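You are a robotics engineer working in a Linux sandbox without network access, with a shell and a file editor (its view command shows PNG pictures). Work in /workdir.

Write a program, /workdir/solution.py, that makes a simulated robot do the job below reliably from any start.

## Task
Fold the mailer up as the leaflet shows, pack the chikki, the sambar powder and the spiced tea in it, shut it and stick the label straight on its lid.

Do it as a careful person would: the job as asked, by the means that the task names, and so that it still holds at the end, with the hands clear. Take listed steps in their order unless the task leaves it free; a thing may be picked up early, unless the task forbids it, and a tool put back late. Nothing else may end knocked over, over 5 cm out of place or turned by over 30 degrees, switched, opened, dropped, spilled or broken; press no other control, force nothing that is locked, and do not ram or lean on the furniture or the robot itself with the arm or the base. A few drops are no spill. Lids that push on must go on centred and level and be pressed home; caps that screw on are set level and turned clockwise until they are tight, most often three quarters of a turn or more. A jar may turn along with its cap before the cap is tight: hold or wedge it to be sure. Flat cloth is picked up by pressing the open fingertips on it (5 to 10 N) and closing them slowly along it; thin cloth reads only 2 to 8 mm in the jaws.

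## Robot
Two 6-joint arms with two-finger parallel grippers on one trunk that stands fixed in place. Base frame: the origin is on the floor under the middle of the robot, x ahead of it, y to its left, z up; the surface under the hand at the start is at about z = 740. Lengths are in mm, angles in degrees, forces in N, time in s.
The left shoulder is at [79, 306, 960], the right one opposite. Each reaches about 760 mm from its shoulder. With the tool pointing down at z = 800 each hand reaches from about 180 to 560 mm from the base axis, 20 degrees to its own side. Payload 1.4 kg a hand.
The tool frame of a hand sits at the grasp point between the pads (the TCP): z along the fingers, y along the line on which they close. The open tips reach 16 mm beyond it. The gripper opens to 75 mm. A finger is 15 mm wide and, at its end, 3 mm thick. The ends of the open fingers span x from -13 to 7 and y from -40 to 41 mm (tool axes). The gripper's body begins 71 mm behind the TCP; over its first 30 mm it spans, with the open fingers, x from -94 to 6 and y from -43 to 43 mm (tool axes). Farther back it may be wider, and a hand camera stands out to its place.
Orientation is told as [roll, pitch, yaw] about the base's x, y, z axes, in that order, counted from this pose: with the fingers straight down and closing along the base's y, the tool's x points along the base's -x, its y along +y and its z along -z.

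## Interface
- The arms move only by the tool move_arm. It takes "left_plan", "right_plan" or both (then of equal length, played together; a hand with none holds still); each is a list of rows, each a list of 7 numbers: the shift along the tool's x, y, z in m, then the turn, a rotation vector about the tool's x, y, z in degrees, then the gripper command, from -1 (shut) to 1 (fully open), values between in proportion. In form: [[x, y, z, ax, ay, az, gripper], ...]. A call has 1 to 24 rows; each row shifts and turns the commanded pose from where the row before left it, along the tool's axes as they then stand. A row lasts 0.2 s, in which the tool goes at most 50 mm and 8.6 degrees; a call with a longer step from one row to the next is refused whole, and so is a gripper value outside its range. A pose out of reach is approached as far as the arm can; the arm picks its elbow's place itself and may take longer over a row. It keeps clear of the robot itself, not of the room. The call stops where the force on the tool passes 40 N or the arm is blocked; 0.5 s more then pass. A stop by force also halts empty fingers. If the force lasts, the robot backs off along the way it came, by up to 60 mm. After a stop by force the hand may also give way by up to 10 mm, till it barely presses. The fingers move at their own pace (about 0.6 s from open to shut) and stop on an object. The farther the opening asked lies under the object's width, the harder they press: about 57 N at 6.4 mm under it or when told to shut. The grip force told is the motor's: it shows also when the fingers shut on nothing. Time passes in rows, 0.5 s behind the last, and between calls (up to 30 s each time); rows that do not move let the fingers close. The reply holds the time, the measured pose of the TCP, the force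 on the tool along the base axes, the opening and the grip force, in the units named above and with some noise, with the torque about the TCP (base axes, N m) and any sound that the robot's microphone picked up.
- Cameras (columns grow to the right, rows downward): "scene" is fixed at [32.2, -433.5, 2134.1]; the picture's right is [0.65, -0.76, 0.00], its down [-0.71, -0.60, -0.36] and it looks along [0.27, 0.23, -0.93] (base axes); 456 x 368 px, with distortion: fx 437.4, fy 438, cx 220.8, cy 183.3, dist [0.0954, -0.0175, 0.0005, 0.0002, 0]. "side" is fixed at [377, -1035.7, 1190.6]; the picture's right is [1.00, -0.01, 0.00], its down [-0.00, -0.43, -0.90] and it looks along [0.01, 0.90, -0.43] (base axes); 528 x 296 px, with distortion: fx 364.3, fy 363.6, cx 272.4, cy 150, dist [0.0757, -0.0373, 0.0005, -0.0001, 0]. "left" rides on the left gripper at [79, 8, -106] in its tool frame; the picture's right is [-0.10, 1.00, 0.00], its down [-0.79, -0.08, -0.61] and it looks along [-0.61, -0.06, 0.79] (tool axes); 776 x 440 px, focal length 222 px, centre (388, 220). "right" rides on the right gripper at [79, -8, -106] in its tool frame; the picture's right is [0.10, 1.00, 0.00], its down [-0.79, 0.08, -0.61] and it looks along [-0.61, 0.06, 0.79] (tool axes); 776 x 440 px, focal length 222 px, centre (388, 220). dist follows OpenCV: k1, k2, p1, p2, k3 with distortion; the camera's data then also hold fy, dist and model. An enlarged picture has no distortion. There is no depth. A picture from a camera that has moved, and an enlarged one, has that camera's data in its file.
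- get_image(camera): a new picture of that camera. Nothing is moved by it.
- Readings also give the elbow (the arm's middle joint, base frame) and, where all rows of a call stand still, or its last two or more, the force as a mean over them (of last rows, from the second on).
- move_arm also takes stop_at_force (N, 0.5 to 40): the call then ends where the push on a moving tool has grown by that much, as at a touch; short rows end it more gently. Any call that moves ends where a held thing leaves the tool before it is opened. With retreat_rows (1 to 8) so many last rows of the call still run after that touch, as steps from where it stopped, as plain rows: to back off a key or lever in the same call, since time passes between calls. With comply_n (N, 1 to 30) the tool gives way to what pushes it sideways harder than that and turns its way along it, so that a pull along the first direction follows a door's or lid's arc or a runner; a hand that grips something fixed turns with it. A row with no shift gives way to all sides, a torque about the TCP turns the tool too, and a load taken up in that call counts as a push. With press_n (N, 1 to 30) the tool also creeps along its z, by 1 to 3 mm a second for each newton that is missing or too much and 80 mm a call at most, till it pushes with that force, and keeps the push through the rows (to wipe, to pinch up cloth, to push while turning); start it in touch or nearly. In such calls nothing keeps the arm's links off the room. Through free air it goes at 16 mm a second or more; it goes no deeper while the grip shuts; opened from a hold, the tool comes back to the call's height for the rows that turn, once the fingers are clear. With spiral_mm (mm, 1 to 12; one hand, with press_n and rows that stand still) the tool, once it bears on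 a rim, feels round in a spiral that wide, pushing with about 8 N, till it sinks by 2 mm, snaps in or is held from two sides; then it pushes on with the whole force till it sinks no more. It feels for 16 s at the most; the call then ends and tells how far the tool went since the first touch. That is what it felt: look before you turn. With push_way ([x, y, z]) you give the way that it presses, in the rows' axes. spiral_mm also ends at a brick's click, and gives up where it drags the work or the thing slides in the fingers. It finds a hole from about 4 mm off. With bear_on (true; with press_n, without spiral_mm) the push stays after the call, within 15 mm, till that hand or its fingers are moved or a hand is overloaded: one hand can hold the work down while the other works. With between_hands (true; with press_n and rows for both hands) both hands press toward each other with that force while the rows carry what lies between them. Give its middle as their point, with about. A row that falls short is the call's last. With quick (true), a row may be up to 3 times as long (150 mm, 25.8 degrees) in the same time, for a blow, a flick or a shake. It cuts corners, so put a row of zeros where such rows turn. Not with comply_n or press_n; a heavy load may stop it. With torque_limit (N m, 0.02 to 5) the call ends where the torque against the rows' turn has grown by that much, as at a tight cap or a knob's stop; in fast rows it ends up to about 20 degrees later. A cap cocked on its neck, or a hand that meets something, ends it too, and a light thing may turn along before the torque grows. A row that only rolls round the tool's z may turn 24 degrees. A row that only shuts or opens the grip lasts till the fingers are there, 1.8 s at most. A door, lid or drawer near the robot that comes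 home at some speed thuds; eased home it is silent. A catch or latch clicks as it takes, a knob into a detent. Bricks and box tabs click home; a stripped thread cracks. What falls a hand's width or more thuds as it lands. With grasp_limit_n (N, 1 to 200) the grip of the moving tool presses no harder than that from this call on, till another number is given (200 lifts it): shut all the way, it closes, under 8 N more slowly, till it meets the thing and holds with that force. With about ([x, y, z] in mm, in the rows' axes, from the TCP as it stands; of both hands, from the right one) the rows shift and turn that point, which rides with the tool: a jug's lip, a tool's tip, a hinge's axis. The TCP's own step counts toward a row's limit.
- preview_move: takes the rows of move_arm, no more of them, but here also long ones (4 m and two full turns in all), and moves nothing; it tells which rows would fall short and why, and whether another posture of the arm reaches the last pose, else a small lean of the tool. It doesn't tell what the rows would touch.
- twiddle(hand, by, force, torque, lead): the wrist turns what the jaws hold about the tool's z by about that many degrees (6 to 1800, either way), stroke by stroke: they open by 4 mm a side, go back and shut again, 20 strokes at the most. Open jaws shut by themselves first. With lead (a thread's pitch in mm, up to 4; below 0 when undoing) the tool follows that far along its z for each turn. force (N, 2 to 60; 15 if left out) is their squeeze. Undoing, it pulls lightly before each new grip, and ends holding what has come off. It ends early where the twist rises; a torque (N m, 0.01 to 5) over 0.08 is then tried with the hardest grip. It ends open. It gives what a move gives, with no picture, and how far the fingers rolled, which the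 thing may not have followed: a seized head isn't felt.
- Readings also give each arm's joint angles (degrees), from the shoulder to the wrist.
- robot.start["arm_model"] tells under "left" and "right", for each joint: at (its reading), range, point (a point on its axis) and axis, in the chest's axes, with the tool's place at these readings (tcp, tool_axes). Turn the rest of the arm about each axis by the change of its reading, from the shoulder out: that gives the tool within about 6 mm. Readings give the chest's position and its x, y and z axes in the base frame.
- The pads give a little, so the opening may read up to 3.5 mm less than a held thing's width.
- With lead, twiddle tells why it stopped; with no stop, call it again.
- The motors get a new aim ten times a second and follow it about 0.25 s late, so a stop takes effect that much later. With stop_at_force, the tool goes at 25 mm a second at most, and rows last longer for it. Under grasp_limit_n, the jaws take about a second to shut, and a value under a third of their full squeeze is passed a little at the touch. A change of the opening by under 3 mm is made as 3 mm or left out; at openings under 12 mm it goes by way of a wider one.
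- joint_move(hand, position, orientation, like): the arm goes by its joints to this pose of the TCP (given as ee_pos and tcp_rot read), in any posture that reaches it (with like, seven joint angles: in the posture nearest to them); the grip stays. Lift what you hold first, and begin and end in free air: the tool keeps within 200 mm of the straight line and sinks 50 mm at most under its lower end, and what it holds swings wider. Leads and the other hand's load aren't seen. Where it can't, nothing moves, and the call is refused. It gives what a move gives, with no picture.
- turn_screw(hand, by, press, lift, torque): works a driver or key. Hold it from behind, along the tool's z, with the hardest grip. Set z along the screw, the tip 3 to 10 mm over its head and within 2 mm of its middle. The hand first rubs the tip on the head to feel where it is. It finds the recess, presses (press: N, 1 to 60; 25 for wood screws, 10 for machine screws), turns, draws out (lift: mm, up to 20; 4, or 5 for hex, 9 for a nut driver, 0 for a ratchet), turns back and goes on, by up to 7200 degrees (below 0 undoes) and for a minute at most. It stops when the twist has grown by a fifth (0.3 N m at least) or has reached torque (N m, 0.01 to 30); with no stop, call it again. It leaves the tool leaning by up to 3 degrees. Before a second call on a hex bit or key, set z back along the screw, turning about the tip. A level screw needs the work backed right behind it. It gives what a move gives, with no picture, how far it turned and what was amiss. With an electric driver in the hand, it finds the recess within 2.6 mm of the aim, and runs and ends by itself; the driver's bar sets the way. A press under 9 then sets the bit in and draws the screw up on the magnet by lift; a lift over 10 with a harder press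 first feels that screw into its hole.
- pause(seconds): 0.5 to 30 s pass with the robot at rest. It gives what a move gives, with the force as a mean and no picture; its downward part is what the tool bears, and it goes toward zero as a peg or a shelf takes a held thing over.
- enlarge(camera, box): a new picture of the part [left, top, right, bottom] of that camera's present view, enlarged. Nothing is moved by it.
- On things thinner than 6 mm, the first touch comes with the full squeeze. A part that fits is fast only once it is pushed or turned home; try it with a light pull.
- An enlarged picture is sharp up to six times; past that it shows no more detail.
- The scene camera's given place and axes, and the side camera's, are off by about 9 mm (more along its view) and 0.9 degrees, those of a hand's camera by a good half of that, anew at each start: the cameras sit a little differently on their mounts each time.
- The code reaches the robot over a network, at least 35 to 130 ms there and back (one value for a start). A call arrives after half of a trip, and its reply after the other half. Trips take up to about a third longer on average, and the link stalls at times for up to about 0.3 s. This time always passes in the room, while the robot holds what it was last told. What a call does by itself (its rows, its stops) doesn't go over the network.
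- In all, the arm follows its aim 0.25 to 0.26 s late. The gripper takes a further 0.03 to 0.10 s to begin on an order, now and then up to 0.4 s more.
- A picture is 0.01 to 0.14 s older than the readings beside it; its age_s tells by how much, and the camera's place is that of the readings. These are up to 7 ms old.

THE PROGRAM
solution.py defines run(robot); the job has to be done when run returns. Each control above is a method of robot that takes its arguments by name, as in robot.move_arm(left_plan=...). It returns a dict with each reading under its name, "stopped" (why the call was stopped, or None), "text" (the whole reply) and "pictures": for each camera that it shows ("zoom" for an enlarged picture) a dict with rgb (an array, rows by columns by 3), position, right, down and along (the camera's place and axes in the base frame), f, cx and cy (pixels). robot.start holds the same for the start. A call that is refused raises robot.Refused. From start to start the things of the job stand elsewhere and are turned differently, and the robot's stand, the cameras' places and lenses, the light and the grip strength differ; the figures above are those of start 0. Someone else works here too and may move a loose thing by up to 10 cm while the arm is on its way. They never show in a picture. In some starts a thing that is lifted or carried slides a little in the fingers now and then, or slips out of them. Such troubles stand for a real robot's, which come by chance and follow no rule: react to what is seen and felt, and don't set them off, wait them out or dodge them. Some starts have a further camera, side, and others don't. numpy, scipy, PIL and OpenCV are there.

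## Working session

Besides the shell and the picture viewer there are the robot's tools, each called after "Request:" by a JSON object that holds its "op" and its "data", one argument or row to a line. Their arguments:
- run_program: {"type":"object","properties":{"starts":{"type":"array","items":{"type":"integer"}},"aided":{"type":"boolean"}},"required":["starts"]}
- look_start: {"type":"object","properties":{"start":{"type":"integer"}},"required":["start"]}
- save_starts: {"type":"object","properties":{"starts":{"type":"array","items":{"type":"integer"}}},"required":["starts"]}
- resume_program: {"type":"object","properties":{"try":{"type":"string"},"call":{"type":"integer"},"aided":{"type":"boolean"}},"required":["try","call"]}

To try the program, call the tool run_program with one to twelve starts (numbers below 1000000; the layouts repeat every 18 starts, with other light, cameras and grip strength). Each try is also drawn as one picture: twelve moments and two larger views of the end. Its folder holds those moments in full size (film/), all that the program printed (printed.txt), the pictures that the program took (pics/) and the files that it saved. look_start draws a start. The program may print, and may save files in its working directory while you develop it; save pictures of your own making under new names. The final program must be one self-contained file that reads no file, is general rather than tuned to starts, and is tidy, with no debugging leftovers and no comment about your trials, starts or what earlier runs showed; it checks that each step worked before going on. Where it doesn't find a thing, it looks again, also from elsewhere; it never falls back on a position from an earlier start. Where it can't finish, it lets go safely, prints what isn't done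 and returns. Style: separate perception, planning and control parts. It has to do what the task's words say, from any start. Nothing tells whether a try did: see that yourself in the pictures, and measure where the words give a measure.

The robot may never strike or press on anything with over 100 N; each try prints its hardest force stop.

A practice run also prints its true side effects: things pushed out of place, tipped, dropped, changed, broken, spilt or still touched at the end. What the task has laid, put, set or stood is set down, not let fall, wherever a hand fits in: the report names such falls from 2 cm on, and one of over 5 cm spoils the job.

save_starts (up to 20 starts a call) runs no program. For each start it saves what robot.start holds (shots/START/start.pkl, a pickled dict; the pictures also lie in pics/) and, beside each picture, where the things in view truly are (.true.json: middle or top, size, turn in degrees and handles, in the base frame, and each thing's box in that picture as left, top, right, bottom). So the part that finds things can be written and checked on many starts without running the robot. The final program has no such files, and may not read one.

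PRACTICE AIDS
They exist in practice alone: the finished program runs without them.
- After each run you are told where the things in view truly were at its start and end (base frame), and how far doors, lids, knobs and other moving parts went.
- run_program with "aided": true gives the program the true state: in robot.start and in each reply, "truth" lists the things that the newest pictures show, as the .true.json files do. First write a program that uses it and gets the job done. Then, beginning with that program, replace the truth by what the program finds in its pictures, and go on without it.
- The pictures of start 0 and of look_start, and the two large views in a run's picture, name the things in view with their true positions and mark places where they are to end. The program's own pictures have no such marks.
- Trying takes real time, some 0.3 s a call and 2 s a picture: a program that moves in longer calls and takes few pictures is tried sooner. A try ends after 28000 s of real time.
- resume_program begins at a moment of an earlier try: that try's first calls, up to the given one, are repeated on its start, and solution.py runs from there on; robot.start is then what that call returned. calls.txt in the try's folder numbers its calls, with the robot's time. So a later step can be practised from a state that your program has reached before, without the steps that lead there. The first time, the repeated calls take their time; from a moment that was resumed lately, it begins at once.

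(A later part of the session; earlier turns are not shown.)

```bash
cd /workdir; cat parts/25_* parts/30_* parts/32_* 
```

```text
# ============================================================================
# The room that a hand takes up, as balls in its tool frame
# ============================================================================

def make_hand_balls():
    """Rows of x, y, z, radius and the side (0 for the body) that a ball moves to as the jaws open."""
    balls = []
    for back in (2, 6, 11, 17, 24, 32, 41, 51, 62):
        radius = np.interp(back, (0, 20, 40, 55, 68), (3, 9, 15, 20, 25)) / 2
        heel = np.interp(back, (0, 20, 40, 55, 68), (-8, -23, -45, -68, -95))
        for x in np.linspace(7 - radius, heel + radius, 2 + int((7 - heel) / (2.2 * radius + 3))):
            balls += [(x, s * radius, 16 - back, radius, s) for s in SIDES]
    balls += [(x, y, -73, 13, 0) for x in (-7, -32, -57, -82) for y in (-37, -12, 12, 37)]
    balls += [(-44, 0, z, 33, 0) for z in (-105, -135, -165, -195)]
    balls += [(x, 0, z, 11, 0) for x, z in ((0, -125), (20, -128), (40, -131), (62, -131))]
    return np.array(balls + [(88, 0, -118, 22, 0)], float)


HAND_BALLS = make_hand_balls()
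RADII = np.r_[HAND_BALLS[:, 3], 33, 33, 33, 42, 38, 36, 36, 36, 38, 45]
STOUT = RADII > 4


def hand_balls(gap):
    return HAND_BALLS[:, :3] + np.outer(HAND_BALLS[:, 4], EY) * gap / 2


def arm_balls(errors, q, gap):
    """For one posture or many: the centres of balls (of RADII) that cover a hand, its wrist and its forearm."""
    tcp, points, axes = errors.linkage.chain(q + errors.joint_error(q))
    elbow, knuckle, wrist, above = points[..., 2, :], points[..., 3, :], points[..., 4, :], axes[..., 4, :]
    links = [wrist + above * 35, wrist + above * 65, (wrist + knuckle) / 2 + above * 45]
    links += [knuckle + (elbow - knuckle) * part for part in (0, 0.15, 0.3, 0.45, 0.6, 0.8, 1)]
    hand = hand_balls(gap) @ np.swapaxes(tcp[..., :3, :3], -1, -2) + tcp[..., None, :3, 3]
    return apply(errors.foot_error(), np.concatenate([hand, np.stack(links, -2)], -2))


def arm_distance(points, balls):
    """How far points lie from an arm in one posture or several; the slim ends of its fingers are left out."""
    centres, flat = balls[..., STOUT, :].reshape(-1, 3), points.reshape(-1, 3)
    least = np.full(len(flat), np.inf, np.float32)
    x, y, z = np.float32(flat.T)
    for (a, b, c), radius in zip(np.float32(centres), itertools.cycle(np.float32(RADII[STOUT]))):
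        np.minimum(least, np.sqrt((x - a) ** 2 + (y - b) ** 2 + (z - c) ** 2) - radius, out=least)
    return least.reshape(points.shape[:-1])


def arm_gap(a, b):
    return (arm_distance(a, b) - RADII).min()

# ============================================================================
# Perception: pictures
# ============================================================================

TINT_OVER_TABLE = vec(0.22, 0.19)  # log(R/G) and log(G/B) of the card, less those of the table


def camera_pose(picture):
    axes = np.stack([picture["right"], picture["down"], picture["along"]], 1)
    u, _, vt = np.linalg.svd(axes)
    return pose(picture["position"], u @ vt)


def tint(colours):
    logs = np.log(np.asarray(colours, np.float32) + 4)
    return logs[..., :2] - logs[..., 1:]


class View:
    """One picture; points are given in its camera's frame."""

    def __init__(self, picture):
        self.rgb = cv2.GaussianBlur(picture["rgb"].astype(np.float32), (0, 0), 0.6)
        self.f, self.centre = picture["f"], vec(picture["cx"], picture["cy"]) - 0.5
        self.size = vec(*self.rgb.shape[1::-1])
        self.robot_depth = np.full(self.rgb.shape[:2], 1e4, np.float32)
        self.card = vec(150, 128, 98)

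    def project(self, points):
        return points[..., :2] / np.maximum(points[..., 2:], 1) * self.f + self.centre

    def rays(self, pixels):
        return np.concatenate([(pixels - self.centre) / self.f, np.ones_like(pixels[..., :1])], -1)

    def at(self, pixels, image=None, how=cv2.INTER_LINEAR):
        image = self.rgb if image is None else image
        grid = pixels.reshape(max(len(pixels), 1), -1, 2).astype(np.float32)
        found = cv2.remap(image, grid, None, how, borderMode=cv2.BORDER_REPLICATE) if pixels.size else np.zeros(0)
        return found.reshape(pixels.shape[:-1] + image.shape[2:])

    def hide(self, centres, radii):
        """Marks what these balls of the robot cover."""
        for index in np.argsort(-centres[:, 2]):
            centre, radius = centres[index], radii[index] + 2
            if centre[2] > radius:
                pixel = self.project(centre)
                width = radius * self.f / centre[2]
                axes = int(width * np.linalg.norm(centre) / centre[2] + 2), int(width + 2)
                if np.abs(pixel).max() < 5000:
                    cv2.ellipse(self.robot_depth, (int(pixel[0]), int(pixel[1])), axes, heading(centre), 0, 360,
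                                float(centre[2] - radius), -1)

    def shows(self, points, border=4):
        pixels = self.project(points)
        inside = (pixels > border).all(-1) & (pixels < self.size - 1 - border).all(-1) & (points[..., 2] > 25)
        return inside & (self.at(pixels, self.robot_depth, cv2.INTER_NEAREST) > points[..., 2])

    def cardness(self, colours):
        """From 0 to 1: how much colours look like the card, lit or shaded."""
        off, way = tint(colours) - tint(self.card), unit(TINT_OVER_TABLE)
        along, across = off @ way, off @ vec(-way[1], way[0])
        return (step(along, -0.2, -0.09) * step(along, 0.6, 0.4) * step(np.abs(across), 0.26, 0.13)
                * step(colours.sum(-1) / self.card.sum(), 0.1, 0.25))

    def learn_card(self, colours):
        """Takes the card's colour from samples that are mostly of card."""
        for _ in range(2):
            chosen = colours[self.cardness(colours) > 0.3]
            if len(chosen) > 20:
                bright = chosen.sum(1) >= np.percentile(chosen.sum(1), 40)
                self.card = np.median(chosen[bright], 0).astype(float)

    def edges(self, pixels, normals, reach, bare, count=4):
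        """Offsets and strengths of the places along each normal where card ends; bare: no card lies beyond."""
        offsets = np.arange(-2 * int(reach) - 6, 2 * int(reach) + 7) / 2
        line = pixels[:, None] + normals[:, None] * offsets[:, None]
        beside = (normals[:, ::-1] * (1.4, -1.4))[:, None]
        colours = (self.at(line - beside) + self.at(line) + self.at(line + beside)) / 3
        relative = colours / self.card
        shade, hue = relative.mean(-1), 1.5 * (relative[..., 0] - relative[..., 2])
        fall, change = shade[:, 3:-7] - shade[:, 7:-3], hue[:, 3:-7] - hue[:, 7:-3]
        size = np.hypot(fall, np.maximum(change, 0))
        before, middle, after = size[:, :-2], size[:, 1:-1], size[:, 2:]
        within, beyond = colours[:, 1:-11], colours[:, 11:-1]
        strength = ((middle > before) & (middle >= after)) * self.cardness(within)
        strength *= step(middle / (shade[:, 1:-11] + 0.3), 0.06, 0.22)
        unchanged = self.cardness(beyond) * step(fall[:, 1:-1] / (shade[:, 1:-11] + 0.3), 0.25, 0.05)
        strength *= 1 - unchanged * np.where(bare, 0.85, 0.3)[:, None]
        place = offsets[6:-6] + 0.25 * (after - before) / np.maximum(2 * middle - before - after, 1e-6).clip(
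            np.abs(after - before))
        best = np.argsort(-strength * (1 - 0.5 * np.abs(offsets[6:-6]) / reach), 1)[:, :count]
        return np.take_along_axis(place, best, 1), np.take_along_axis(strength, best, 1)


# ============================================================================
# Perception: the mailer as a camera would see it
# ============================================================================

class Blank:
    """The flat blank as a map of its panels, and points along its cut edges and creases."""

    CORNER, SCALE = vec(-240, -130), 4

    def __init__(self):
        self.map = np.full((430 * self.SCALE, 480 * self.SCALE), -1, np.int8)
        shapes = [(index, panel.outline) for index, panel in enumerate(PANELS.values())]
        for index, outline in shapes + [(-1, slot) for slot in SLOTS]:
            corners = np.round(((outline - self.CORNER) * self.SCALE - 0.5) * 8).astype(np.int32)
            cv2.fillPoly(self.map, [corners], index, shift=3)
        self.parent = np.array([NAMES.index(panel.parent or "base") for panel in PANELS.values()])
        self.lineage = np.array([[hangs_on(name, other) for other in NAMES] for name in NAMES])
        rows = np.vstack([self.rim(index, outline) for index, outline in shapes + [(0, slot) for slot in SLOTS]])
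        self.points, self.out = np.c_[rows[:, :2], np.zeros(len(rows))], np.c_[rows[:, 2:4], np.zeros(len(rows))]
        self.panel, self.crease = rows[:, 4].astype(int), rows[:, 5] > 0
        grid = np.mgrid[-235:240:12, -125:295:12].reshape(2, -1).T
        self.inside = np.c_[grid, np.full(len(grid), CARD / 2)][self.panel_at(grid) >= 0]

    def panel_at(self, points):
        cell = ((points[..., :2] - self.CORNER) * self.SCALE).clip(0, vec(*self.map.shape[::-1]) - 1).astype(int)
        return self.map[cell[..., 1], cell[..., 0]]

    def rim(self, index, outline):
        """Rows of x, y, the way out, the panel, and whether it is the panel's crease."""
        rows = []
        for a, b in zip(outline, np.roll(outline, -1, 0)):
            count = int(np.linalg.norm(b - a) / 5 + 0.4)
            for part in (np.arange(count) + 0.5) / max(count, 1):
                point, out = a + (b - a) * part, unit(b - a)[::-1] * (1, -1)
                if self.panel_at(point - 0.8 * out) != index:
                    out = -out
                beyond = self.panel_at(point + 0.8 * out)
                if beyond < 0 or beyond == self.parent[index] != index:
                    rows.append((*point, *out, index, beyond >= 0))
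        return np.array(rows, float)


BLANK = Blank()


def cast(frames, eye, rays):
    """For rays from an eye: how far along each the nearest panel lies, and which it is (-1: none)."""
    origins = np.einsum("pi,pij->pj", eye - frames[:, :3, 3], frames[:, :3, :3])
    ways = rays @ frames[:, :3, :3]
    face = np.where(origins[:, 2] > CARD / 2, CARD, 0)
    far = (face - origins[:, 2])[:, None] / (ways[..., 2] + 1e-9)
    hit = BLANK.panel_at(origins[:, None] + ways * far[..., None]) == np.arange(len(frames))[:, None]
    far = np.where(hit & (far > 0), far, np.inf)
    return far.min(0), np.where(np.isfinite(far.min(0)), far.argmin(0), -1)


class Sketch:
    """The edges of the mailer that a camera sees, and how they shift in its picture as the mailer changes."""

    def __init__(self, view, camera, angles, among=slice(None)):
        """camera: its pose in the mailer's frame."""
        self.view, frames, eye = view, all_placed(angles), camera[:3, 3]
        panel, crease = BLANK.panel[among], BLANK.crease[among]
        turn = frames[panel, :3, :3]
        points = np.einsum("nij,nj->ni", turn, BLANK.points[among]) + frames[panel, :3, 3] + turn[..., 2] * CARD / 2
        out = np.einsum("nij,nj->ni", turn, BLANK.out[among])
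        outward = units(np.cross(np.cross(turn[..., 2], out), points - eye))
        outward *= np.sign(dot(outward, out))[:, None]
        facing = turn[..., 2] * np.sign(dot(eye - points, turn[..., 2]))[:, None]
        points = points + np.where(crease[:, None], outward, facing) * CARD / 2
        onward = np.einsum("nij,nj->ni", frames[BLANK.parent[panel], :3, :3], BLANK.out[among])
        seen, slope = apply(inverse(camera), points), (outward @ camera[:3, :3])[:, :2]
        gain = view.f / np.maximum(seen[:, 2], 1) / (np.linalg.norm(slope, axis=1) + 1e-6)
        covered = [NAMES.index((ear, s)) for s in SIDES for ear in ("front ear", "back ear")
                   if angles["top", s] + angles["inner", s] > 160]
        keep = np.flatnonzero(view.shows(seen) & (~crease | (dot(onward, outward) < -0.1)) & ~np.isin(panel, covered))
        points, outward, gain = points[keep], outward[keep], gain[keep]
        aside = outward * (1.5 + 2 / gain)[:, None]
        far, hit = cast(frames, eye, np.vstack([points - aside, points + aside]) - eye)
        (far_in, far_out), (hit_in, hit_out) = far.reshape(2, -1), hit.reshape(2, -1)
        near = 1 - 7 / np.linalg.norm(points - eye, axis=1)
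        good = (hit_in >= 0) & ((hit_in == panel[keep]) | (far_in > near)) & (far_out > near)
        good &= ~crease[keep] | (hit_out < 0) | (far_out > 3 - 2 * near)
        keep, points, outward, gain = keep[good], points[good], outward[good], gain[good]
        self.panel, self.bare, self.gain = panel[keep], hit_out[good] < 0, gain
        self.pixels, self.normals = view.project(seen[keep]), units(slope[keep])
        creases = np.array([apply(frame, each.crease) for frame, each in zip(frames, PANELS.values())])
        axes = np.array([frame[:3, :3] @ each.axis for frame, each in zip(frames, PANELS.values())])
        moment = np.cross(points, outward)
        bends = (moment @ axes.T - outward @ np.cross(axes, creases).T) * BLANK.lineage[self.panel]
        self.slopes = np.c_[outward, np.radians(moment), np.radians(bends)] * gain[:, None]

    def edges(self, reach):
        return self.view.edges(self.pixels, self.normals, reach, self.bare)

    def matches(self, width=1.5):
        """From 0 to 1: how well each edge point meets an edge in the picture."""
        offsets, strengths = self.edges(2 * width + 1)
        return (strengths * np.exp(-0.5 * (offsets / width) ** 2)).max(1, initial=0)
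```

```bash
cd /workdir; cat parts/34_* parts/40_* 
```

```text
# ============================================================================
# Perception: what is known of the mailer and of the robot's own errors
# ============================================================================

class Belief:
    """A Kalman filter over the mailer's place, its crease angles and the errors of each camera's pose."""

    PLACE, FOLDS = slice(0, 4), slice(4, 4 + len(NAMES))

    def __init__(self, eyes):
        """eyes: for each camera an object with the values of its errors and their SPREAD."""
        spreads = [np.r_[100, 100, 6, 50, np.full(len(NAMES), 0.3)]] + [eye.SPREAD for eye in eyes]
        ends = np.cumsum([len(spread) for spread in spreads])
        self.values, self.covariance = np.zeros(ends[-1]), np.diag(np.concatenate(spreads) ** 2)
        self.values[2] = 740
        self.part = {eye: np.arange(first, last) for eye, first, last in zip(eyes, ends, ends[1:])}
        for eye, part in self.part.items():
            eye.values = self.values[part[0]:part[-1] + 1]

    @property
    def frame(self):
        return pose(self.values[:3], rot(EZ * self.values[3]))

    @property
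    def angles(self):
        return dict(zip(NAMES, self.values[self.FOLDS].tolist()))

    def index(self, name):
        return self.FOLDS.start + NAMES.index(name)

    def spread(self, name):
        return np.sqrt(self.covariance[self.index(name), self.index(name)])

    def assume(self, index, value, spread):
        self.values[index] = value
        self.covariance[index], self.covariance[:, index] = 0, 0
        self.covariance[index, index] = np.square(spread)

    def expect(self, name, angle, spread):
        self.assume(self.index(name), angle, spread)

    def loosen(self, shift=0.0, turn=0.0, folds=0.0):
        """Allows for what may have moved unseen."""
        added = np.r_[shift, shift, 0, turn, np.broadcast_to(folds, len(NAMES))] ** 2
        self.covariance[np.diag_indices(len(added))] += added

    def new_posture(self, errors, q):
        local, kept = self.part[errors][errors.LOCAL], 0.97 * errors.likeness(q)
        self.values[local] *= kept
        self.covariance[local] *= kept
        self.covariance[:, local] *= kept
        self.covariance[local, local] += (1 - kept ** 2) * errors.SPREAD[errors.LOCAL] ** 2
        errors.posture = q

    def slopes(self, measure, indices):
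        """How a function of the belief changes with each of these values."""
        start = measure()
        result = np.zeros((len(start), len(self.values)))
        for index in indices:
            self.values[index] += 0.01
            result[:, index] = (measure() - start) / 0.01
            self.values[index] -= 0.01
        return result

    def observe(self, measure, seen, noise, indices):
        """Takes in that a function of the belief was seen to have this value."""
        prior, information = self.values.copy(), np.diag(np.broadcast_to(noise, len(seen)) ** -2.0)
        for _ in range(3):
            slopes = self.slopes(measure, indices)
            across = self.covariance @ slopes.T
            surprise = seen - measure() + slopes @ (self.values - prior)
            self.values[:] = prior + across @ np.linalg.solve(slopes @ across + np.linalg.inv(information), surprise)
        self.settle(slopes, information)

    def settle(self, slopes, information):
        """Narrows the covariance by what a measurement told."""
        across = self.covariance @ slopes.T
        self.covariance -= across @ np.linalg.solve(np.eye(len(slopes)) + information @ slopes @ across,
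                                                    information @ across.T)
        self.covariance = (self.covariance + self.covariance.T) / 2


class Fit:
    """Bends the belief till its sketch of the mailer lies on the edges in one picture."""

    NOISE = 2.0  # pixels; well above the scatter, since neighbouring points err alike

    def __init__(self, belief, view, eye, camera):
        """camera: a function that gives the camera's pose in the base frame as now believed."""
        self.belief, self.view, self.camera = belief, view, camera
        self.prior = belief.values.copy()
        start = inverse(camera()) @ belief.frame
        rigid = belief.slopes(lambda: difference(start, inverse(camera()) @ belief.frame),
                              np.r_[0:4, belief.part[eye]])
        self.slopes = np.vstack([rigid, np.eye(len(self.prior))[belief.FOLDS]])
        self.across = belief.covariance @ self.slopes.T
        self.information = np.zeros((len(self.slopes),) * 2)

    def sketch(self, angles=None, among=slice(None)):
        return Sketch(self.view, inverse(self.belief.frame) @ self.camera(), angles or self.belief.angles, among)

    def learn_card(self):
        frames = all_placed(self.belief.angles)[BLANK.panel_at(BLANK.inside)]
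        points = np.einsum("nij,nj->ni", frames[:, :3, :3], BLANK.inside) + frames[:, :3, 3]
        seen = apply(inverse(self.camera()) @ self.belief.frame, points)
        self.view.learn_card(self.view.at(self.view.project(seen[self.view.shows(seen)])))

    def refine(self, width=1.0, rounds=8):
        """Draws each edge point to the edges near it, the likelier the harder, while the search narrows."""
        values, spread = self.belief.values, self.slopes @ self.across
        search, same = spread * width ** 2, np.eye(len(spread))
        for _ in range(rounds):
            sketch = self.sketch()
            if len(sketch.pixels) < 10:
                return
            slopes, start = sketch.slopes, self.slopes @ (values - self.prior)
            variance = np.minimum(dot(slopes @ search, slopes), 25 ** 2) + 0.6
            offsets, strengths = sketch.edges(min(2.5 * np.sqrt(variance.max()) + 2, 60))
            change = start
            for _ in range(3):
                misses = offsets - (slopes @ (change - start))[:, None]
                chances = strengths * np.exp(-0.5 * misses ** 2 / variance[:, None])
                total = chances.sum(1) + 1e-9
                targets = dot(chances, offsets) / total + slopes @ start
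                weights = total / (total + 0.15) * np.minimum(total, 1) ** 0.3 / (self.NOISE ** 2 + 2 * variance)
                self.information = slopes.T @ (slopes * weights[:, None])
                pull = np.linalg.solve(same + self.information @ spread, slopes.T @ (weights * targets))
                change = spread @ pull
            values[:] = self.prior + self.across @ pull
            search = 0.35 * search + 0.65 * width * np.linalg.solve(same + spread @ self.information, spread)

    def locate(self, yaws, reach):
        """Moves the believed mailer to where its outline best covers the card-coloured part of the table."""
        belief, cell = self.belief, 6
        frame, camera = belief.frame, self.camera()
        count = int(reach / cell) + 60
        ground = np.mgrid[-count:count + 1, -count:count + 1].transpose(1, 2, 0) * cell + frame[:2, 3]
        seen = apply(inverse(camera), np.dstack([ground, np.full(ground.shape[:2], frame[2, 3])]))
        evidence = (self.view.cardness(self.view.at(self.view.project(seen))) - 0.5) * self.view.shows(seen)
        frames, found = all_placed(belief.angles), []
        for yaw in yaws:
            shadow = np.zeros((121, 121), np.uint8)
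            for place, panel in zip(frames, PANELS.values()):
                corners = apply(pose(frame[:3, 3], rot(EZ * yaw)) @ place, np.insert(panel.outline, 2, CARD, 1))
                rays = corners - camera[:3, 3]
                cast_on = camera[:3, 3] + rays * (frame[2, 3] - camera[2, 3]) / np.minimum(rays[:, 2:], -20)
                cv2.fillPoly(shadow, [np.int32((cast_on - frame[:3, 3])[:, 1::-1] / cell + 60.5)], 1)
            pattern = 2 * np.float32(shadow) - cv2.dilate(shadow, np.ones((11, 11)))
            _, score, _, where = cv2.minMaxLoc(cv2.matchTemplate(np.float32(evidence), pattern, cv2.TM_CCORR))
            found.append((score, *ground[where[1] + 60, where[0] + 60], yaw))
        return max(found)[1:]

    def scan(self, name, candidates):
        """The crease angle among these at which most of the edges that it moves are met."""
        among = BLANK.lineage[BLANK.panel, NAMES.index(name)]
        scores = [(self.sketch({**self.belief.angles, name: angle}, among).matches(2.5) - 0.4).sum()
                  for angle in candidates]
        return candidates[int(np.argmax(scores))], max(scores)

    def quality(self):
        """The share of the edge points in view that meet an edge, and their number."""
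        matches = self.sketch().matches()
        return matches.sum() / (len(matches) + 5), len(matches)

    def accept(self):
        self.belief.settle(self.slopes, self.information)

    def reject(self):
        self.belief.values[:] = self.prior


# ============================================================================
# Planning: free room and routes through it
# ============================================================================

def outline_maps():
    """For each panel, how far each point of the flat blank's plane lies outside it."""
    coarse = BLANK.map[2::4, 2::4]
    return np.array([cv2.distanceTransform(np.pad(np.uint8(coarse != index), 60, constant_values=1), cv2.DIST_L2, 5)
                     for index in range(len(NAMES))])


OUTLINE_MAPS = outline_maps()


class Block:
    """An upright box that stands on the table."""

    def __init__(self, frame, size):
        """frame: at the middle of its foot."""
        self.frame, self.size = frame, np.array(size, float)

    def distance(self, points):
        local = apply(inverse(self.frame), points) - EZ * self.size[2] / 2
        beyond = np.abs(local) - self.size / 2
        return np.linalg.norm(np.maximum(beyond, 0), axis=-1) + np.minimum(beyond.max(-1), 0)


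ROBOT_BODY = [Block(pose((0, 0, 0)), (290, 800, 870)), Block(pose((0, 0, 0)), (90, 90, 2000))]


class Room:
    """What an arm must keep clear of."""

    def __init__(self, frame, angles, blocks=(), other_arm=None, touched=()):
        self.table, self.blocks, self.other_arm = frame[2, 3], list(blocks), other_arm
        self.frames, self.touched = frame @ all_placed(angles), touched

    def distances(self, points):
        """For each obstacle, how far the points lie from it."""
        found = {"table": points[..., 2] - self.table}
        for name, frame, outside in zip(NAMES, self.frames, OUTLINE_MAPS):
            flat = apply(inverse(frame), points)
            cell = (flat[..., :2] - BLANK.CORNER + 60).clip(0, vec(*outside.shape[::-1]) - 1).astype(int)
            found[name] = np.hypot(outside[cell[..., 1], cell[..., 0]], flat[..., 2] - CARD / 2) - CARD / 2
        found["robot"] = np.minimum(*(block.distance(points) for block in ROBOT_BODY)) - 10
        found["robot"][..., -4:] = 1000
        for index, block in enumerate(self.blocks):
            found["thing", index] = block.distance(points)
        if self.other_arm is not None:
            found["other arm"] = arm_distance(points, self.other_arm) - 5
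        return found

    def gap(self, balls):
        return min((distance - RADII).min() for name, distance in self.distances(balls).items()
                   if name not in self.touched)

    def eases(self, balls, working):
        """For each obstacle, the room left as a share of what is wanted, which grows away from the fingertips.

        So many mm of the fingers' ends may meet what is to be touched.
        """
        back = np.r_[16 - HAND_BALLS[:, 2], np.full(len(RADII) - len(HAND_BALLS), 200)]
        wanted = 6 + np.minimum(0.2 * back, 16)
        return {name: ((distance - RADII + 3) / wanted)[..., back > (working if name in self.touched else 0)].min(-1)
                for name, distance in self.distances(balls).items()}


def make_stances(tilts):
    """Rotations of the tool, spread evenly over these tilts from straight down."""
    return np.array([rot(vec(cosd(way), sind(way), 0) * tilt) @ rot(EZ * roll) @ FINGERS_DOWN for tilt in tilts
                     for way in np.linspace(0, 360, 1 + int(27 * sind(tilt)), endpoint=False)
                     for roll in range(0, 360, 15)])


STANCES = make_stances((0, 12, 24, 36, 48, 60))


def rate_stances(errors, aim, rotations, room, working):
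    """The postures for an aim with each of these rotations, and their ease: 1 is ample, under 0.25 may brush."""
    q, margin = errors.reading_for(pose(aim.place - rotations @ aim.on, rotations))
    ease, near = margin / 14, margin > 2
    if near.any():
        ease[near] = np.min([ease[near], *room.eases(arm_balls(errors, q[near], aim.gap), working).values()], 0)
    return q, ease - 5 * ~near


def choose_stances(errors, steps):
    """For steps of (aim, rotations, room, working): the aims turned so that the arm has most room and turns least."""
    layers, total, last = [], None, None
    for aim, rotations, room, working in steps:
        q, ease = rate_stances(errors, aim, rotations, room, working)
        index = np.arange(len(q))
        cost = 30 * np.maximum(1 - ease, 0) ** 2 + 0.5 * (1 + rotations[index, 2, 2]) + 0.3 * (q[:, 5] / 100) ** 2
        kept = np.argsort(cost)[:400]
        index, q, ease, cost, before = index[kept], q[kept], ease[kept], cost[kept], None
        if total is not None:
            turns = (((q[:, None] - last) / 30) ** 2).sum(-1)
            ways = total + turns + turns ** 2
            before, cost = ways.argmin(1), cost + ways.min(1)
        total, last = cost, q
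        layers.append((aim, rotations[index], ease, before))
    aims, least, best = [], np.inf, total.argmin()
    for aim, rotations, ease, before in layers[::-1]:
        aims.insert(0, aim.but(rotation=rotations[best]))
        least, best = min(least, ease[best]), before is not None and before[best]
    return aims, least


def joint_way(postures, step):
    """The way through some postures, without the first, cut into steps."""
    way = []
    for a, b in zip(postures, postures[1:]):
        count = 1 + int((np.abs(b - a) * (1.5, 1.5, 1.5, 1, 1, 0.7)).max() / step)
        way += [a + (b - a) * (i + 1) / count for i in range(count)]
    return way


def route(room, errors, start, goal, gap, load=None, wanted=22):
    """Postures that lead from one to another with room to spare, or with the most that was found; and that room."""
    def tightest(postures, floor):
        least = wanted
        way = joint_way(postures, 3.5)
        for index in np.argsort((np.arange(len(way)) * 0.618) % 1):
            balls = arm_balls(errors, way[index], gap)
            allowed = min(max(np.linalg.norm(balls - end, axis=1).mean(), 0) * 0.25 + spare
                          for end, spare in zip(ends, spares))
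            least = min(least, room_at(way[index], balls) + max(wanted - allowed, 0))
            if least <= floor:
                break
        return least

    def room_at(q, balls):
        if load is None:
            return room.gap(balls)
        return min(room.gap(balls), *(far.min() - 5 for far in room.distances(apply(errors.true_tcp(q), load)).values()))

    def raised(q, back, up):
        tcp = errors.true_tcp(q)
        posture, margin = errors.reading_for(shifted(tcp, EZ * up - tcp[:3, 2] * back))
        return posture if margin > 0 else q

    ends = [arm_balls(errors, q, gap) for q in (start, goal)]
    spares = [room_at(q, end) - 1 for q, end in zip((start, goal), ends)]
    chance, limits = np.random.default_rng(0), errors.linkage.LIMITS
    ways = [[]] + [[raised(start, a, b), raised(goal, a, b)] for a, b in
                   ((40, 0), (0, 40), (50, 50), (100, 0), (0, 110), (80, 110), (0, 200))]
    for _ in range(150):
        first, last = (raised(q, chance.uniform(0, 110), chance.uniform(0, 120)) for q in (start, goal))
        middle = (first + last) / 2 + chance.normal(size=6) * (20, 15, 15, 25, 25, 25)
        ways.append([first, middle.clip(limits[:, 0] + 5, limits[:, 1] - 5), last])
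    best, most = [], -np.inf
    for way in ways:
        least = tightest([start] + way + [goal], most)
        if least > most:
            best, most = way, least
        if most >= wanted - 3:
            break
    return best + [goal], most
```

```bash
cd /workdir; cat parts/50_* dev/h.py
```

```text
# ============================================================================
# Control
# ============================================================================

class Aim:
    """Where a point of the hand is to be, how the tool is turned, how far it is open and how it pushes there."""

    def __init__(self, place, rotation, gap=0.0, on=(0, 0, 16), push=(0, 0, 0)):
        self.on, self.gap, self.push = np.array(on, float), float(gap), np.array(push, float)
        self.place, self.rotation = np.array(place, float), rotation

    @property
    def tcp(self):
        return pose(self.place - self.rotation @ self.on, self.rotation)

    def but(self, **changes):
        return Aim(**{**vars(self), **changes})

    def moved(self, shift):
        return self.but(place=self.place + shift)

    def into(self, frame):
        """This aim, given in a frame, in the frame's parent."""
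        turn = frame[:3, :3]
        return self.but(place=apply(frame, self.place), rotation=turn @ self.rotation, push=turn @ self.push)

    def toward(self, goal, part):
        start = apply(self.tcp, goal.on)
        return Aim(start + (goal.place - start) * part,
                   self.rotation @ rot(turn_of(self.rotation.T @ goal.rotation) * part),
                   self.gap + (goal.gap - self.gap) * part, goal.on, self.push + (goal.push - self.push) * part)


def spaced(start, aims, step, turn):
    """The way through some aims, cut into rows of at most this step and turn."""
    rows = []
    for goal in aims:
        change = difference(start.tcp, goal.tcp)
        count = max(np.linalg.norm(change[:3]) / step, np.linalg.norm(change[3:]) / turn,
                    np.linalg.norm(goal.push - start.push) / 2.5, abs(goal.gap - start.gap) / max(step, 8), 0.1)
        count = int(np.ceil(count))
        rows += [start.toward(goal, (i + 1) / count) for i in range(count)]
        start = goal
    return rows


class Hand:
    """One arm: what it reads, what it was told, and where its fingers truly are."""

    FRICTION = vec(0.15, 0.4, 0.35, 0.2, 0.22, 0.15)  # how far each joint trails its command
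    STIFFNESS = vec(80, 80, 80, 11, 11, 11) * 1000 * np.pi / 180  # N mm a degree

    def __init__(self, name, start):
        self.name, self.sign = name, 1 if name == "left" else -1
        self.linkage = Linkage(start["arm_model"][name], np.array(start["chest position"]))
        self.read(start)
        self.errors = Errors(self.linkage, inverse(self.reading) @ camera_pose(start["pictures"][name]))
        self.restart(self.gap)

    def read(self, reply):
        self.reading = read_pose(reply[self.name + "_ee_pos"], reply[self.name + "_tcp_rot"])
        self.q = self.linkage.solve(self.reading)[0]
        self.force = np.array(reply[self.name + "_wrist_force"])
        self.gap = reply[self.name + "_finger_gap"]

    def restart(self, gap):
        """Takes the measured pose as the commanded one."""
        tcp = self.tcp
        self.aim = Aim(tcp[:3, 3], tcp[:3, :3], gap, (0, 0, 0))
        self.command, self.aim_q, self.lead, self.behind = self.reading, self.q, np.zeros(6), False

    def rebase(self):
        """Puts the aim where the standing command truly leads, after the errors have been estimated anew."""
        tcp = self.errors.true_tcp(self.aim_q)
        self.aim = self.aim.but(place=apply(tcp, self.aim.on), rotation=tcp[:3, :3])

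    @property
    def tcp(self):
        return self.errors.true_tcp(self.q)

    def camera(self):
        return self.tcp @ self.errors.true_mount()

    def balls(self):
        return arm_balls(self.errors, self.q, self.gap)

    def margin(self, aim):
        return self.errors.reading_for(aim.tcp)[1]

    def row(self, aim):
        """The row that reaches an aim: each joint leads by its friction and by its share of the push."""
        q, _ = self.errors.reading_for(aim.tcp)
        self.lead = np.clip(self.lead + 3 * (q - self.aim_q), -self.FRICTION, self.FRICTION)
        _, points, axes = self.linkage.chain(q)
        strain = np.cross(axes, aim.place - points) @ aim.push / self.STIFFNESS
        limits = self.linkage.LIMITS
        command = self.linkage.forward(np.clip(q + self.lead + strain, limits[:, 0] + 0.7, limits[:, 1] - 0.7))
        step = difference(self.command, command)
        excess = max(np.linalg.norm(step[:3]) / 49, np.linalg.norm(step[3:]) / 8.4, 1)
        step, self.behind = step / excess, excess > 1
        self.command, self.aim, self.aim_q = self.command @ nudge(step), aim, q
        return [*(step[:3] / 1000).tolist(), *step[3:].tolist(), float(np.clip(aim.gap / 37.5 - 1, -1, 1))]


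class Motion:
    """Moves the hands along ways given as aims in the base frame."""

    def __init__(self, robot):
        self.robot = robot
        self.left, self.right = Hand("left", robot.start), Hand("right", robot.start)
        self.hands = (self.left, self.right)

    def take(self, reply):
        for hand in self.hands:
            hand.read(reply)
        self.reply = reply
        return reply

    def play(self, ways, **options):
        """Plays rows for one hand or both; tells why it stopped, if it did."""
        length = max(len(way) for way in ways.values())
        for first in range(0, length, 24):
            plans = {}
            for hand, way in ways.items():
                rows = (way + [way[-1]] * length)[first:min(length, first + 24)]
                plans[hand.name + "_plan"] = [hand.row(aim) for aim in rows]
            reply = self.take(self.robot.move_arm(**plans, **options))
            if reply["stopped"] or "now the measured one" in reply["text"]:
                for hand in self.hands if reply["stopped"] else ways:
                    hand.restart(hand.aim.gap)
                return reply["stopped"] or "a pose was out of reach"
        if any(hand.behind for hand in ways):
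            return self.play({hand: [hand.aim] * 3 for hand in ways}, **options)
        return None

    def go(self, hand, aims, step=35, turn=6, **options):
        return self.play({hand: spaced(hand.aim, aims, step, turn)}, **options)

    def travel(self, hand, postures, aim):
        """Goes through these postures by the joints, so that the wrist never meets its stops, and ends at an aim."""
        frames = [hand.errors.true_tcp(q) for q in joint_way([hand.aim_q] + postures, 10)[:-1]]
        gaps = np.interp(np.linspace(0, 1, len(frames)), (0.3, 0.7), (hand.aim.gap, aim.gap))
        way = [Aim(frame[:3, 3], frame[:3, :3], gap, (0, 0, 0)) for frame, gap in zip(frames, gaps)]
        return self.go(hand, way + [aim], 45, 8)

    def resync(self, hand):
        """Makes the commanded pose known exactly; the hand must be in free air."""
        self.take(self.robot.joint_move(hand=hand.name, position=hand.command[:3, 3].tolist(),
                                        orientation=[float(a) for a in told_angles(hand.command)]))


import pickle
np.set_printoptions(precision=1,suppress=True,linewidth=200)
LOGF=open('log.txt','w')
def P(*a): print(*a,file=LOGF,flush=True)
def tool(z,y):
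    z=unit(np.array(z,float)); y=np.array(y,float); y=unit(y-z*(y@z)); return np.stack([cross(y,z),y,z],1)
def stance(cam,lean=0,pitch=0):
    '''cam: heading (deg, mailer frame) the camera stands toward; lean: hand body toward +X; pitch: fingers point toward +Y'''
    return rot(EX*pitch)@rot(EY*lean)@rot(EZ*(cam-180))@FINGERS_DOWN
TNAMES={'mailer front wall':'front','mailer back wall':'back','mailer lid':'lid','mailer tuck flap':'flap'}
for s_,w_ in ((1,'right'),(-1,'left')):
    TNAMES.update({f'mailer {w_} front ear':('front ear',s_),f'mailer {w_} back ear':('back ear',s_),f'mailer {w_} outer wall':('outer',s_),f'mailer {w_} wall top':('top',s_),f'mailer {w_} inner wall':('inner',s_),f'mailer {w_} lid wing':('wing',s_),f'mailer {w_} wing':('wing',s_)})
def short(k): return k if isinstance(k,str) else ''.join(w[0] for w in k[0].split())+'+-'[k[1]<0]
class Count:
    def __init__(s,robot,n): s.r,s.n,s.start,s.Refused=robot,n,robot.start,robot.Refused
    def __getattr__(s,k):
        def f(**a):
            s.n+=1; r=getattr(s.r,k)(**a); s.last=r; upd(r); return r
        return f
TANG={}; ANG={}; M=np.eye(4); TRUE={}; BLOCKS=[]; DATA=[]; SHOTS=[0]
def upd(r):
    for t in r.get('truth',[]):
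        TRUE[t['name']]=t
        if t['name'] in TNAMES and 'now' in t: TANG[TNAMES[t['name']]]=t['now']
def fix(): M[:]=B.frame; ANG.update(B.angles)
def tr():
    t=TRUE.get('mailer'); seen=[TNAMES.get(x['name']) for x in RB.last.get('truth',[])]
    return ('T%s y%s t%s '%([int(c) for c in t['centre']],t['yaw'],t['tilt']) if t else '')+' '.join('%s=%d'%(short(k),round(v)) for k,v in TANG.items() if abs(v)>1.5 and k in seen and k not in EXTRA.get('mute',()))
def est(): return 'E%s '%B.values[:4]+' '.join('%s=%d'%(short(k),round(v)) for k,v in B.angles.items() if abs(v)>1.5 and k not in EXTRA.get('mute',()))
def show(h,tag=''):
    Mi=inverse(M); a=h.aim; P('#%d'%RB.n,tag,h.name[0],'aim',apply(Mi,a.place),'is',apply(Mi@h.tcp,a.on),'F',h.force@M[:3,:3],'o%.0f'%np.linalg.norm(other(h).force),'g%.1f/%.0f'%(h.gap,m.reply[h.name+'_grip_force']),(m.reply['stopped'] or '')[:90],*[l[:200] for l in m.reply['text'].split('\n') if any(w in l for w in ('sound','hear','short','clear','reach'))],tr())
def other(h): return R if h is L else L
def room(h,ang=None,touched=(),arm=True): return Room(M,ang or ANG,BLOCKS,other(h).balls() if arm else None,touched)
def balls(h,a): return arm_balls(h.errors,h.errors.reading_for(a.into(M).tcp)[0],a.gap)
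def score(h,a,ang=None,touched=(),working=28,arm=True):
    d=room(h,ang,touched,arm).eases(balls(h,a),working); d['reach']=h.margin(a.into(M))/14; n=min(d,key=d.get); return '%.2f%s'%(d[n],short(n))
def plan(h,steps,arm=True,tag=''):
    """steps: (aim, rotations, angle changes, touched, working) in the mailer frame"""
    aims,least=choose_stances(h.errors,[(a.into(M),M[:3,:3]@r,room(h,{**ANG,**an},t,arm),w) for a,r,an,t,w in steps])
    aims=[a.into(inverse(M)) for a in aims]
    P('plan',tag,h.name[0],'%.2f'%least,*['%s(%s)'%(score(h,a,{**ANG,**st[2]},st[3],st[4],arm),desc(a.rotation)) for a,st in zip(aims,steps)])
    return aims
def desc(r): return 't%d>%d c%d'%(round(np.degrees(np.arccos(np.clip(-r[2,2],-1,1)))),round(heading(-r[:,2])),round(heading(r[:,0])))
def go(h,*aims,tag=None,ok=False,**k):
    lo=min(h.margin(a.into(M)) for a in aims); g=min(arm_gap(balls(h,a),other(h).balls()) for a in aims)
    if g<12: P('  arms gap',round(g))
    if g<-5: raise Halt('arms')
    why=m.go(h,[a.into(M) for a in aims],**k)
    if tag is not None or why or lo<4: show(h,str(tag)+('' if lo>4 else ' MARGIN %d'%lo))
    if why: P('   TEXT',m.reply['stopped'],'|',' '.join(l for l in m.reply['text'].split('\n') if ':' not in l or 'heard' in l)[:300])
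    if why and not ok: raise Halt(why)
    return why
class Halt(Exception): pass
def park(h,z=130,x=230,y=-10):
    s=-h.sign; swing(h,Aim((s*x,y,z),stance(90-90*s,s*15),h.aim.gap),keep=True)
def run(robot):
    try: main(robot)
    except Halt as e: P('HALT',e)
    except Exception:
        import traceback; P(traceback.format_exc()[-900:])
    pickle.dump(DATA,open('data.pkl','wb'))
def both(la,ra,step=20,turn=5,tag=None,**k):
    lw,rw=[],[]; l0,r0=L.aim,R.aim
    for a,b in zip(la,ra):
        a,b=a.into(M),b.into(M); n=max(len(spaced(l0,[a],step,turn)),len(spaced(r0,[b],step,turn)))
        lw+=[l0.toward(a,(i+1)/n) for i in range(n)]; rw+=[r0.toward(b,(i+1)/n) for i in range(n)]; l0,r0=a,b
    why=m.play({L:lw,R:rw},**k)
    if tag is not None or why: show(L,tag); show(R,tag)
    return why
def swing(h,a,touched=(),keep=False,load=None):
    q,mar=h.errors.reading_for(a.into(M).tcp)
    if mar<3: P('swing margin',h.name,round(mar),q)
    o=other(h)
    if arm_gap(balls(h,a),o.balls())<40 and not o.aim.push.any() and not keep: park(o)
    way,least=route(room(h,touched=touched),h.errors,h.aim_q,q,a.gap,load)
    if least<15: P('  route room',round(least),len(way),score(h,a,working=0))
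    why=m.travel(h,way,a.into(M))
    if why: show(h,'swing'); raise Halt(why)
    d=difference(h.reading,h.command)
    if np.linalg.norm(d[:3])>9 or np.linalg.norm(d[3:])>4: P('  DESYNC',h.name,d); m.resync(h)
def here(h): return h.aim.into(inverse(M))
def wait(s,tag=None):
    m.take(RB.pause(seconds=s))
    if tag is not None: P('#%d'%RB.n,tag,tr())
def pic(c): RB.get_image(camera=c); P('#%d'%RB.n,'pic',c,tr())
def zoom(c,p,half=60):
    if c in('left','right'): C=(L if c=='left' else R).camera(); f,cx,cy=222,388,220
    else: p0=START['pictures'][c]; C=camera_pose(p0); f,cx,cy=p0['f'],p0['cx'],p0['cy']
    d=apply(inverse(C)@M,p); u,v=cx+f*d[0]/d[2],cy+f*d[1]/d[2]
    return RB.enlarge(camera=c,box=[int(u-half),int(v-half*.6),int(u+half),int(v+half*.6)])
def view_of(h,picture):
    view=View(picture); C=inverse(h.camera())
    for o in m.hands: view.hide(apply(C,o.balls()),RADII)
    return view
def draw(view,sk,txt=''):
    im=np.clip(view.rgb,0,255).astype(np.uint8).copy(); mt=sk.matches()
    for p,q in zip(sk.pixels,mt): cv2.circle(im,(int(p[0]*4),int(p[1]*4)),4,(0,255,0) if q>.4 else (255,0,0),-1,shift=2)
    cv2.putText(im,txt,(5,430),0,0.6,(255,255,0),2); return im
def fit_best(h,view):
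    base=B.values.copy(),B.covariance.copy(); best=None; rng=np.random.default_rng(0); local=B.part[h.errors][h.errors.LOCAL]
    for attempt in range(8):
        B.values[:],B.covariance=base[0],base[1].copy()
        if attempt: B.loosen(5,1.5,[1]+[6]*16); B.covariance[local,local]+=np.r_[[0.5]*3,[2]*3]**2
        f=Fit(B,view,h.errors,h.camera); f.learn_card()
        if attempt>1: B.values[:]+=0.6*f.across@np.linalg.solve(np.linalg.cholesky(f.slopes@f.across+1e-6*np.eye(len(f.slopes))).T,rng.normal(size=len(f.slopes)))
        f.refine(1 if attempt<2 else 0.6,14 if attempt else 8); q,n=f.quality(); q-=0.12*(attempt>0)
        if best is None or q>best[0]: best=q,n,attempt,f,B.values.copy(),B.covariance.copy()
        if best[0]>(0.68 if attempt==0 else 0.55) or n<30: break
    q,n,attempt,f,B.values[:],B.covariance=best
    return f,(q,n,attempt),base
def look(h,tag='',scans={},quiet=False,need=0.38):
    picture=RB.get_image(camera=h.name)['pictures'][h.name]
    h.q=h.linkage.solve(camera_pose(picture)@inverse(h.errors.mount))[0]
    DATA.append(dict(n=RB.n,cam=h.name,pic=picture,reply={k:v for k,v in m.reply.items() if k!='pictures'},truth=dict(TRUE),ang=dict(TANG),state=state(),command=h.command))
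    B.new_posture(h.errors,h.q); B.loosen(0.3,0.1,[0.2]+[1.2]*16); view=view_of(h,picture); t0=apply(inverse(B.frame)@h.tcp,(0,0,16))
    for name,c in scans.items():
        f=Fit(B,view,h.errors,h.camera); f.learn_card(); a,sc=f.scan(name,c); B.expect(name,a,4)
    f,q,base=fit_best(h,view); cv2.imwrite('look_%03d.png'%RB.n,draw(view,f.sketch(),'%d %s %s %.2f'%(RB.n,h.name,tag,q[0]))[...,::-1])
    if q[0]>need: f.accept()
    else: B.values[:],B.covariance=base
    for o in m.hands: o.rebase()
    fix()
    if not quiet or q[0]<0.7: P('#%d'%RB.n,'look',tag,h.name[0],'q%.2f/%d/%d'%q,'d',apply(inverse(B.frame)@h.tcp,(0,0,16))-t0,est(),tr())
    if q[0]<=need and q[1]>60: raise Halt('lost')
    return q[0]
def state(): return dict(values=B.values.copy(),cov=B.covariance.copy(),postures=[h.errors.posture for h in m.hands],true=dict(TRUE),hands=[(h.command,h.aim_q,h.lead,vars(h.aim)) for h in m.hands],extra=dict(EXTRA))
EXTRA={}
def done(tag=''):
    S={k:v for k,v in START.items() if k not in('pictures','truth','text')}; S['pictures']={k:{a:b for a,b in v.items() if a!='rgb'} for k,v in START['pictures'].items()}; pickle.dump((RB.n,state(),S),open('state_%d.pkl'%RB.n,'wb')); P('== #%d %s'%(RB.n,tag),est())
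def setup(start):
    global m,L,R,B
    m=Motion(type('S',(),{'start':start})); L,R=m.hands; B=Belief([L.errors,R.errors])
def restore(st):
    B.values[:]=st['values']; B.covariance[:]=st['cov']; L.errors.posture,R.errors.posture=st['postures']; TRUE.update(st['true']); fix(); blocks()
def blocks():
    BLOCKS[:]=[Block(pose((*t['centre'][:2],740),rot(EZ*t['yaw'])),t['size']) for n,t in TRUE.items() if n in('chikki','sambar powder','spiced tea','label feeder')]
def begin(robot,free=True):
    global RB,START
    n=0
    if 'STATE' in globals():
        import base64; n,st,START=pickle.loads(base64.b64decode(STATE))
    else: START=robot.start
    RB=Count(robot,n); RB.last=robot.start; setup(START); m.robot=RB; upd(robot.start); blocks()
    m.take(robot.start if 'left_ee_pos' in robot.start else RB.pause(seconds=0.5))
    if n: restore(st)
    for h in m.hands: h.restart(h.gap if h.gap>1 else 0)
    if n and 'hands' in st:
        EXTRA.update(st['extra'])
        for h,x in zip(m.hands,st['hands']): h.command,h.aim_q,h.lead=x[:3]; h.aim=Aim(**x[3])
    elif n and free:
        for h in m.hands: m.resync(h)
def survey():
    B.assume([0,1,3],[400,40,-90],[300,300,90]); fix()
    ways={h:spaced(h.aim,[Aim((310,h.sign*150,990),FINGERS_DOWN,75)],40,6) for h in m.hands}; m.play(ways)
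    for h in m.hands:
        p=RB.get_image(camera=h.name)['pictures'][h.name]; view=view_of(h,p); B.new_posture(h.errors,h.q)
        g=np.mgrid[300:600:8,-450:450:8,740:741].reshape(3,-1).T; seen=apply(inverse(h.camera()),g); c=view.at(view.project(seen[view.shows(seen)]))
        t=tint(c)@unit(TINT_OVER_TABLE); table=np.median(c[(t>np.percentile(t,10))&(t<np.percentile(t,45))],0); view.card=table*np.exp([0.3,0.08,-0.11])
        if h is L:
            x=Fit(B,view,h.errors,h.camera).locate(np.arange(-180,180,4),350); B.assume([0,1,3],x,[30,30,5]); P('located',x)
            v0=B.values.copy(); f=Fit(B,view,h.errors,h.camera); f.learn_card(); f.refine(0.4,10)
        else:
            f=Fit(B,view,h.errors,h.camera); f.learn_card(); f.refine(1,12)
        q=f.quality(); P('survey',q,est(),tr()); f.accept(); cv2.imwrite('look_%03d.png'%RB.n,draw(view,f.sketch())[...,::-1])
        DATA.append(dict(n=RB.n,cam=h.name,pic=p,reply={k:v for k,v in m.reply.items() if k!='pictures'},truth=dict(TRUE),ang=dict(TANG),state=state(),command=h.command))
    for h in m.hands: h.rebase()
    fix(); blocks()
def fingertips(h):
    view=View(RB.enlarge(camera=h.name,box=[283,136,493,255])['pictures']['zoom'])
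    tips=np.array([(5.7,s*(h.gap/2+2),16) for s in (-1,1)]); red=view.rgb[...,0]
    pred=lambda:view.project(apply(inverse(h.errors.true_mount()),tips)).ravel()
    dark=red<0.55*np.median(red[:100])+0.45*np.percentile(red[-30:],20); n,lab=cv2.connectedComponents(np.uint8(dark)); seen=[]
    for p in pred().reshape(2,2):
        row=lab[-5]; xs=np.flatnonzero(row); x=xs[np.abs(xs-p[0]-np.sign(p[0]-388)*60).argmin()]
        ys,xs=np.nonzero(lab==row[x]); seen+=[xs[ys<ys.min()+3].mean(),ys.min()-0.5]
    P('tips',h.name,np.array(seen)-pred()); B.observe(pred,np.array(seen),1.5,B.part[h.errors][16:22]); h.rebase()
def calibrate():
    for h in m.hands:
        m.go(other(h),[Aim((300,-h.sign*380,950),FINGERS_DOWN,75)]); Z=rot(EZ*-B.values[3])
        swing(h,Aim((0,20,45),Z@FINGERS_DOWN,75)); look(h); fingertips(h)
        for p,r in (((0,0,70),rot(EX*-h.sign*25)@rot(EZ*-h.sign*90)),((0,0,70),rot(EY*-25)@rot(EX*h.sign*15)@rot(EZ*-h.sign*30))):
            swing(h,Aim(p,Z@r@FINGERS_DOWN,75)); look(h)
```

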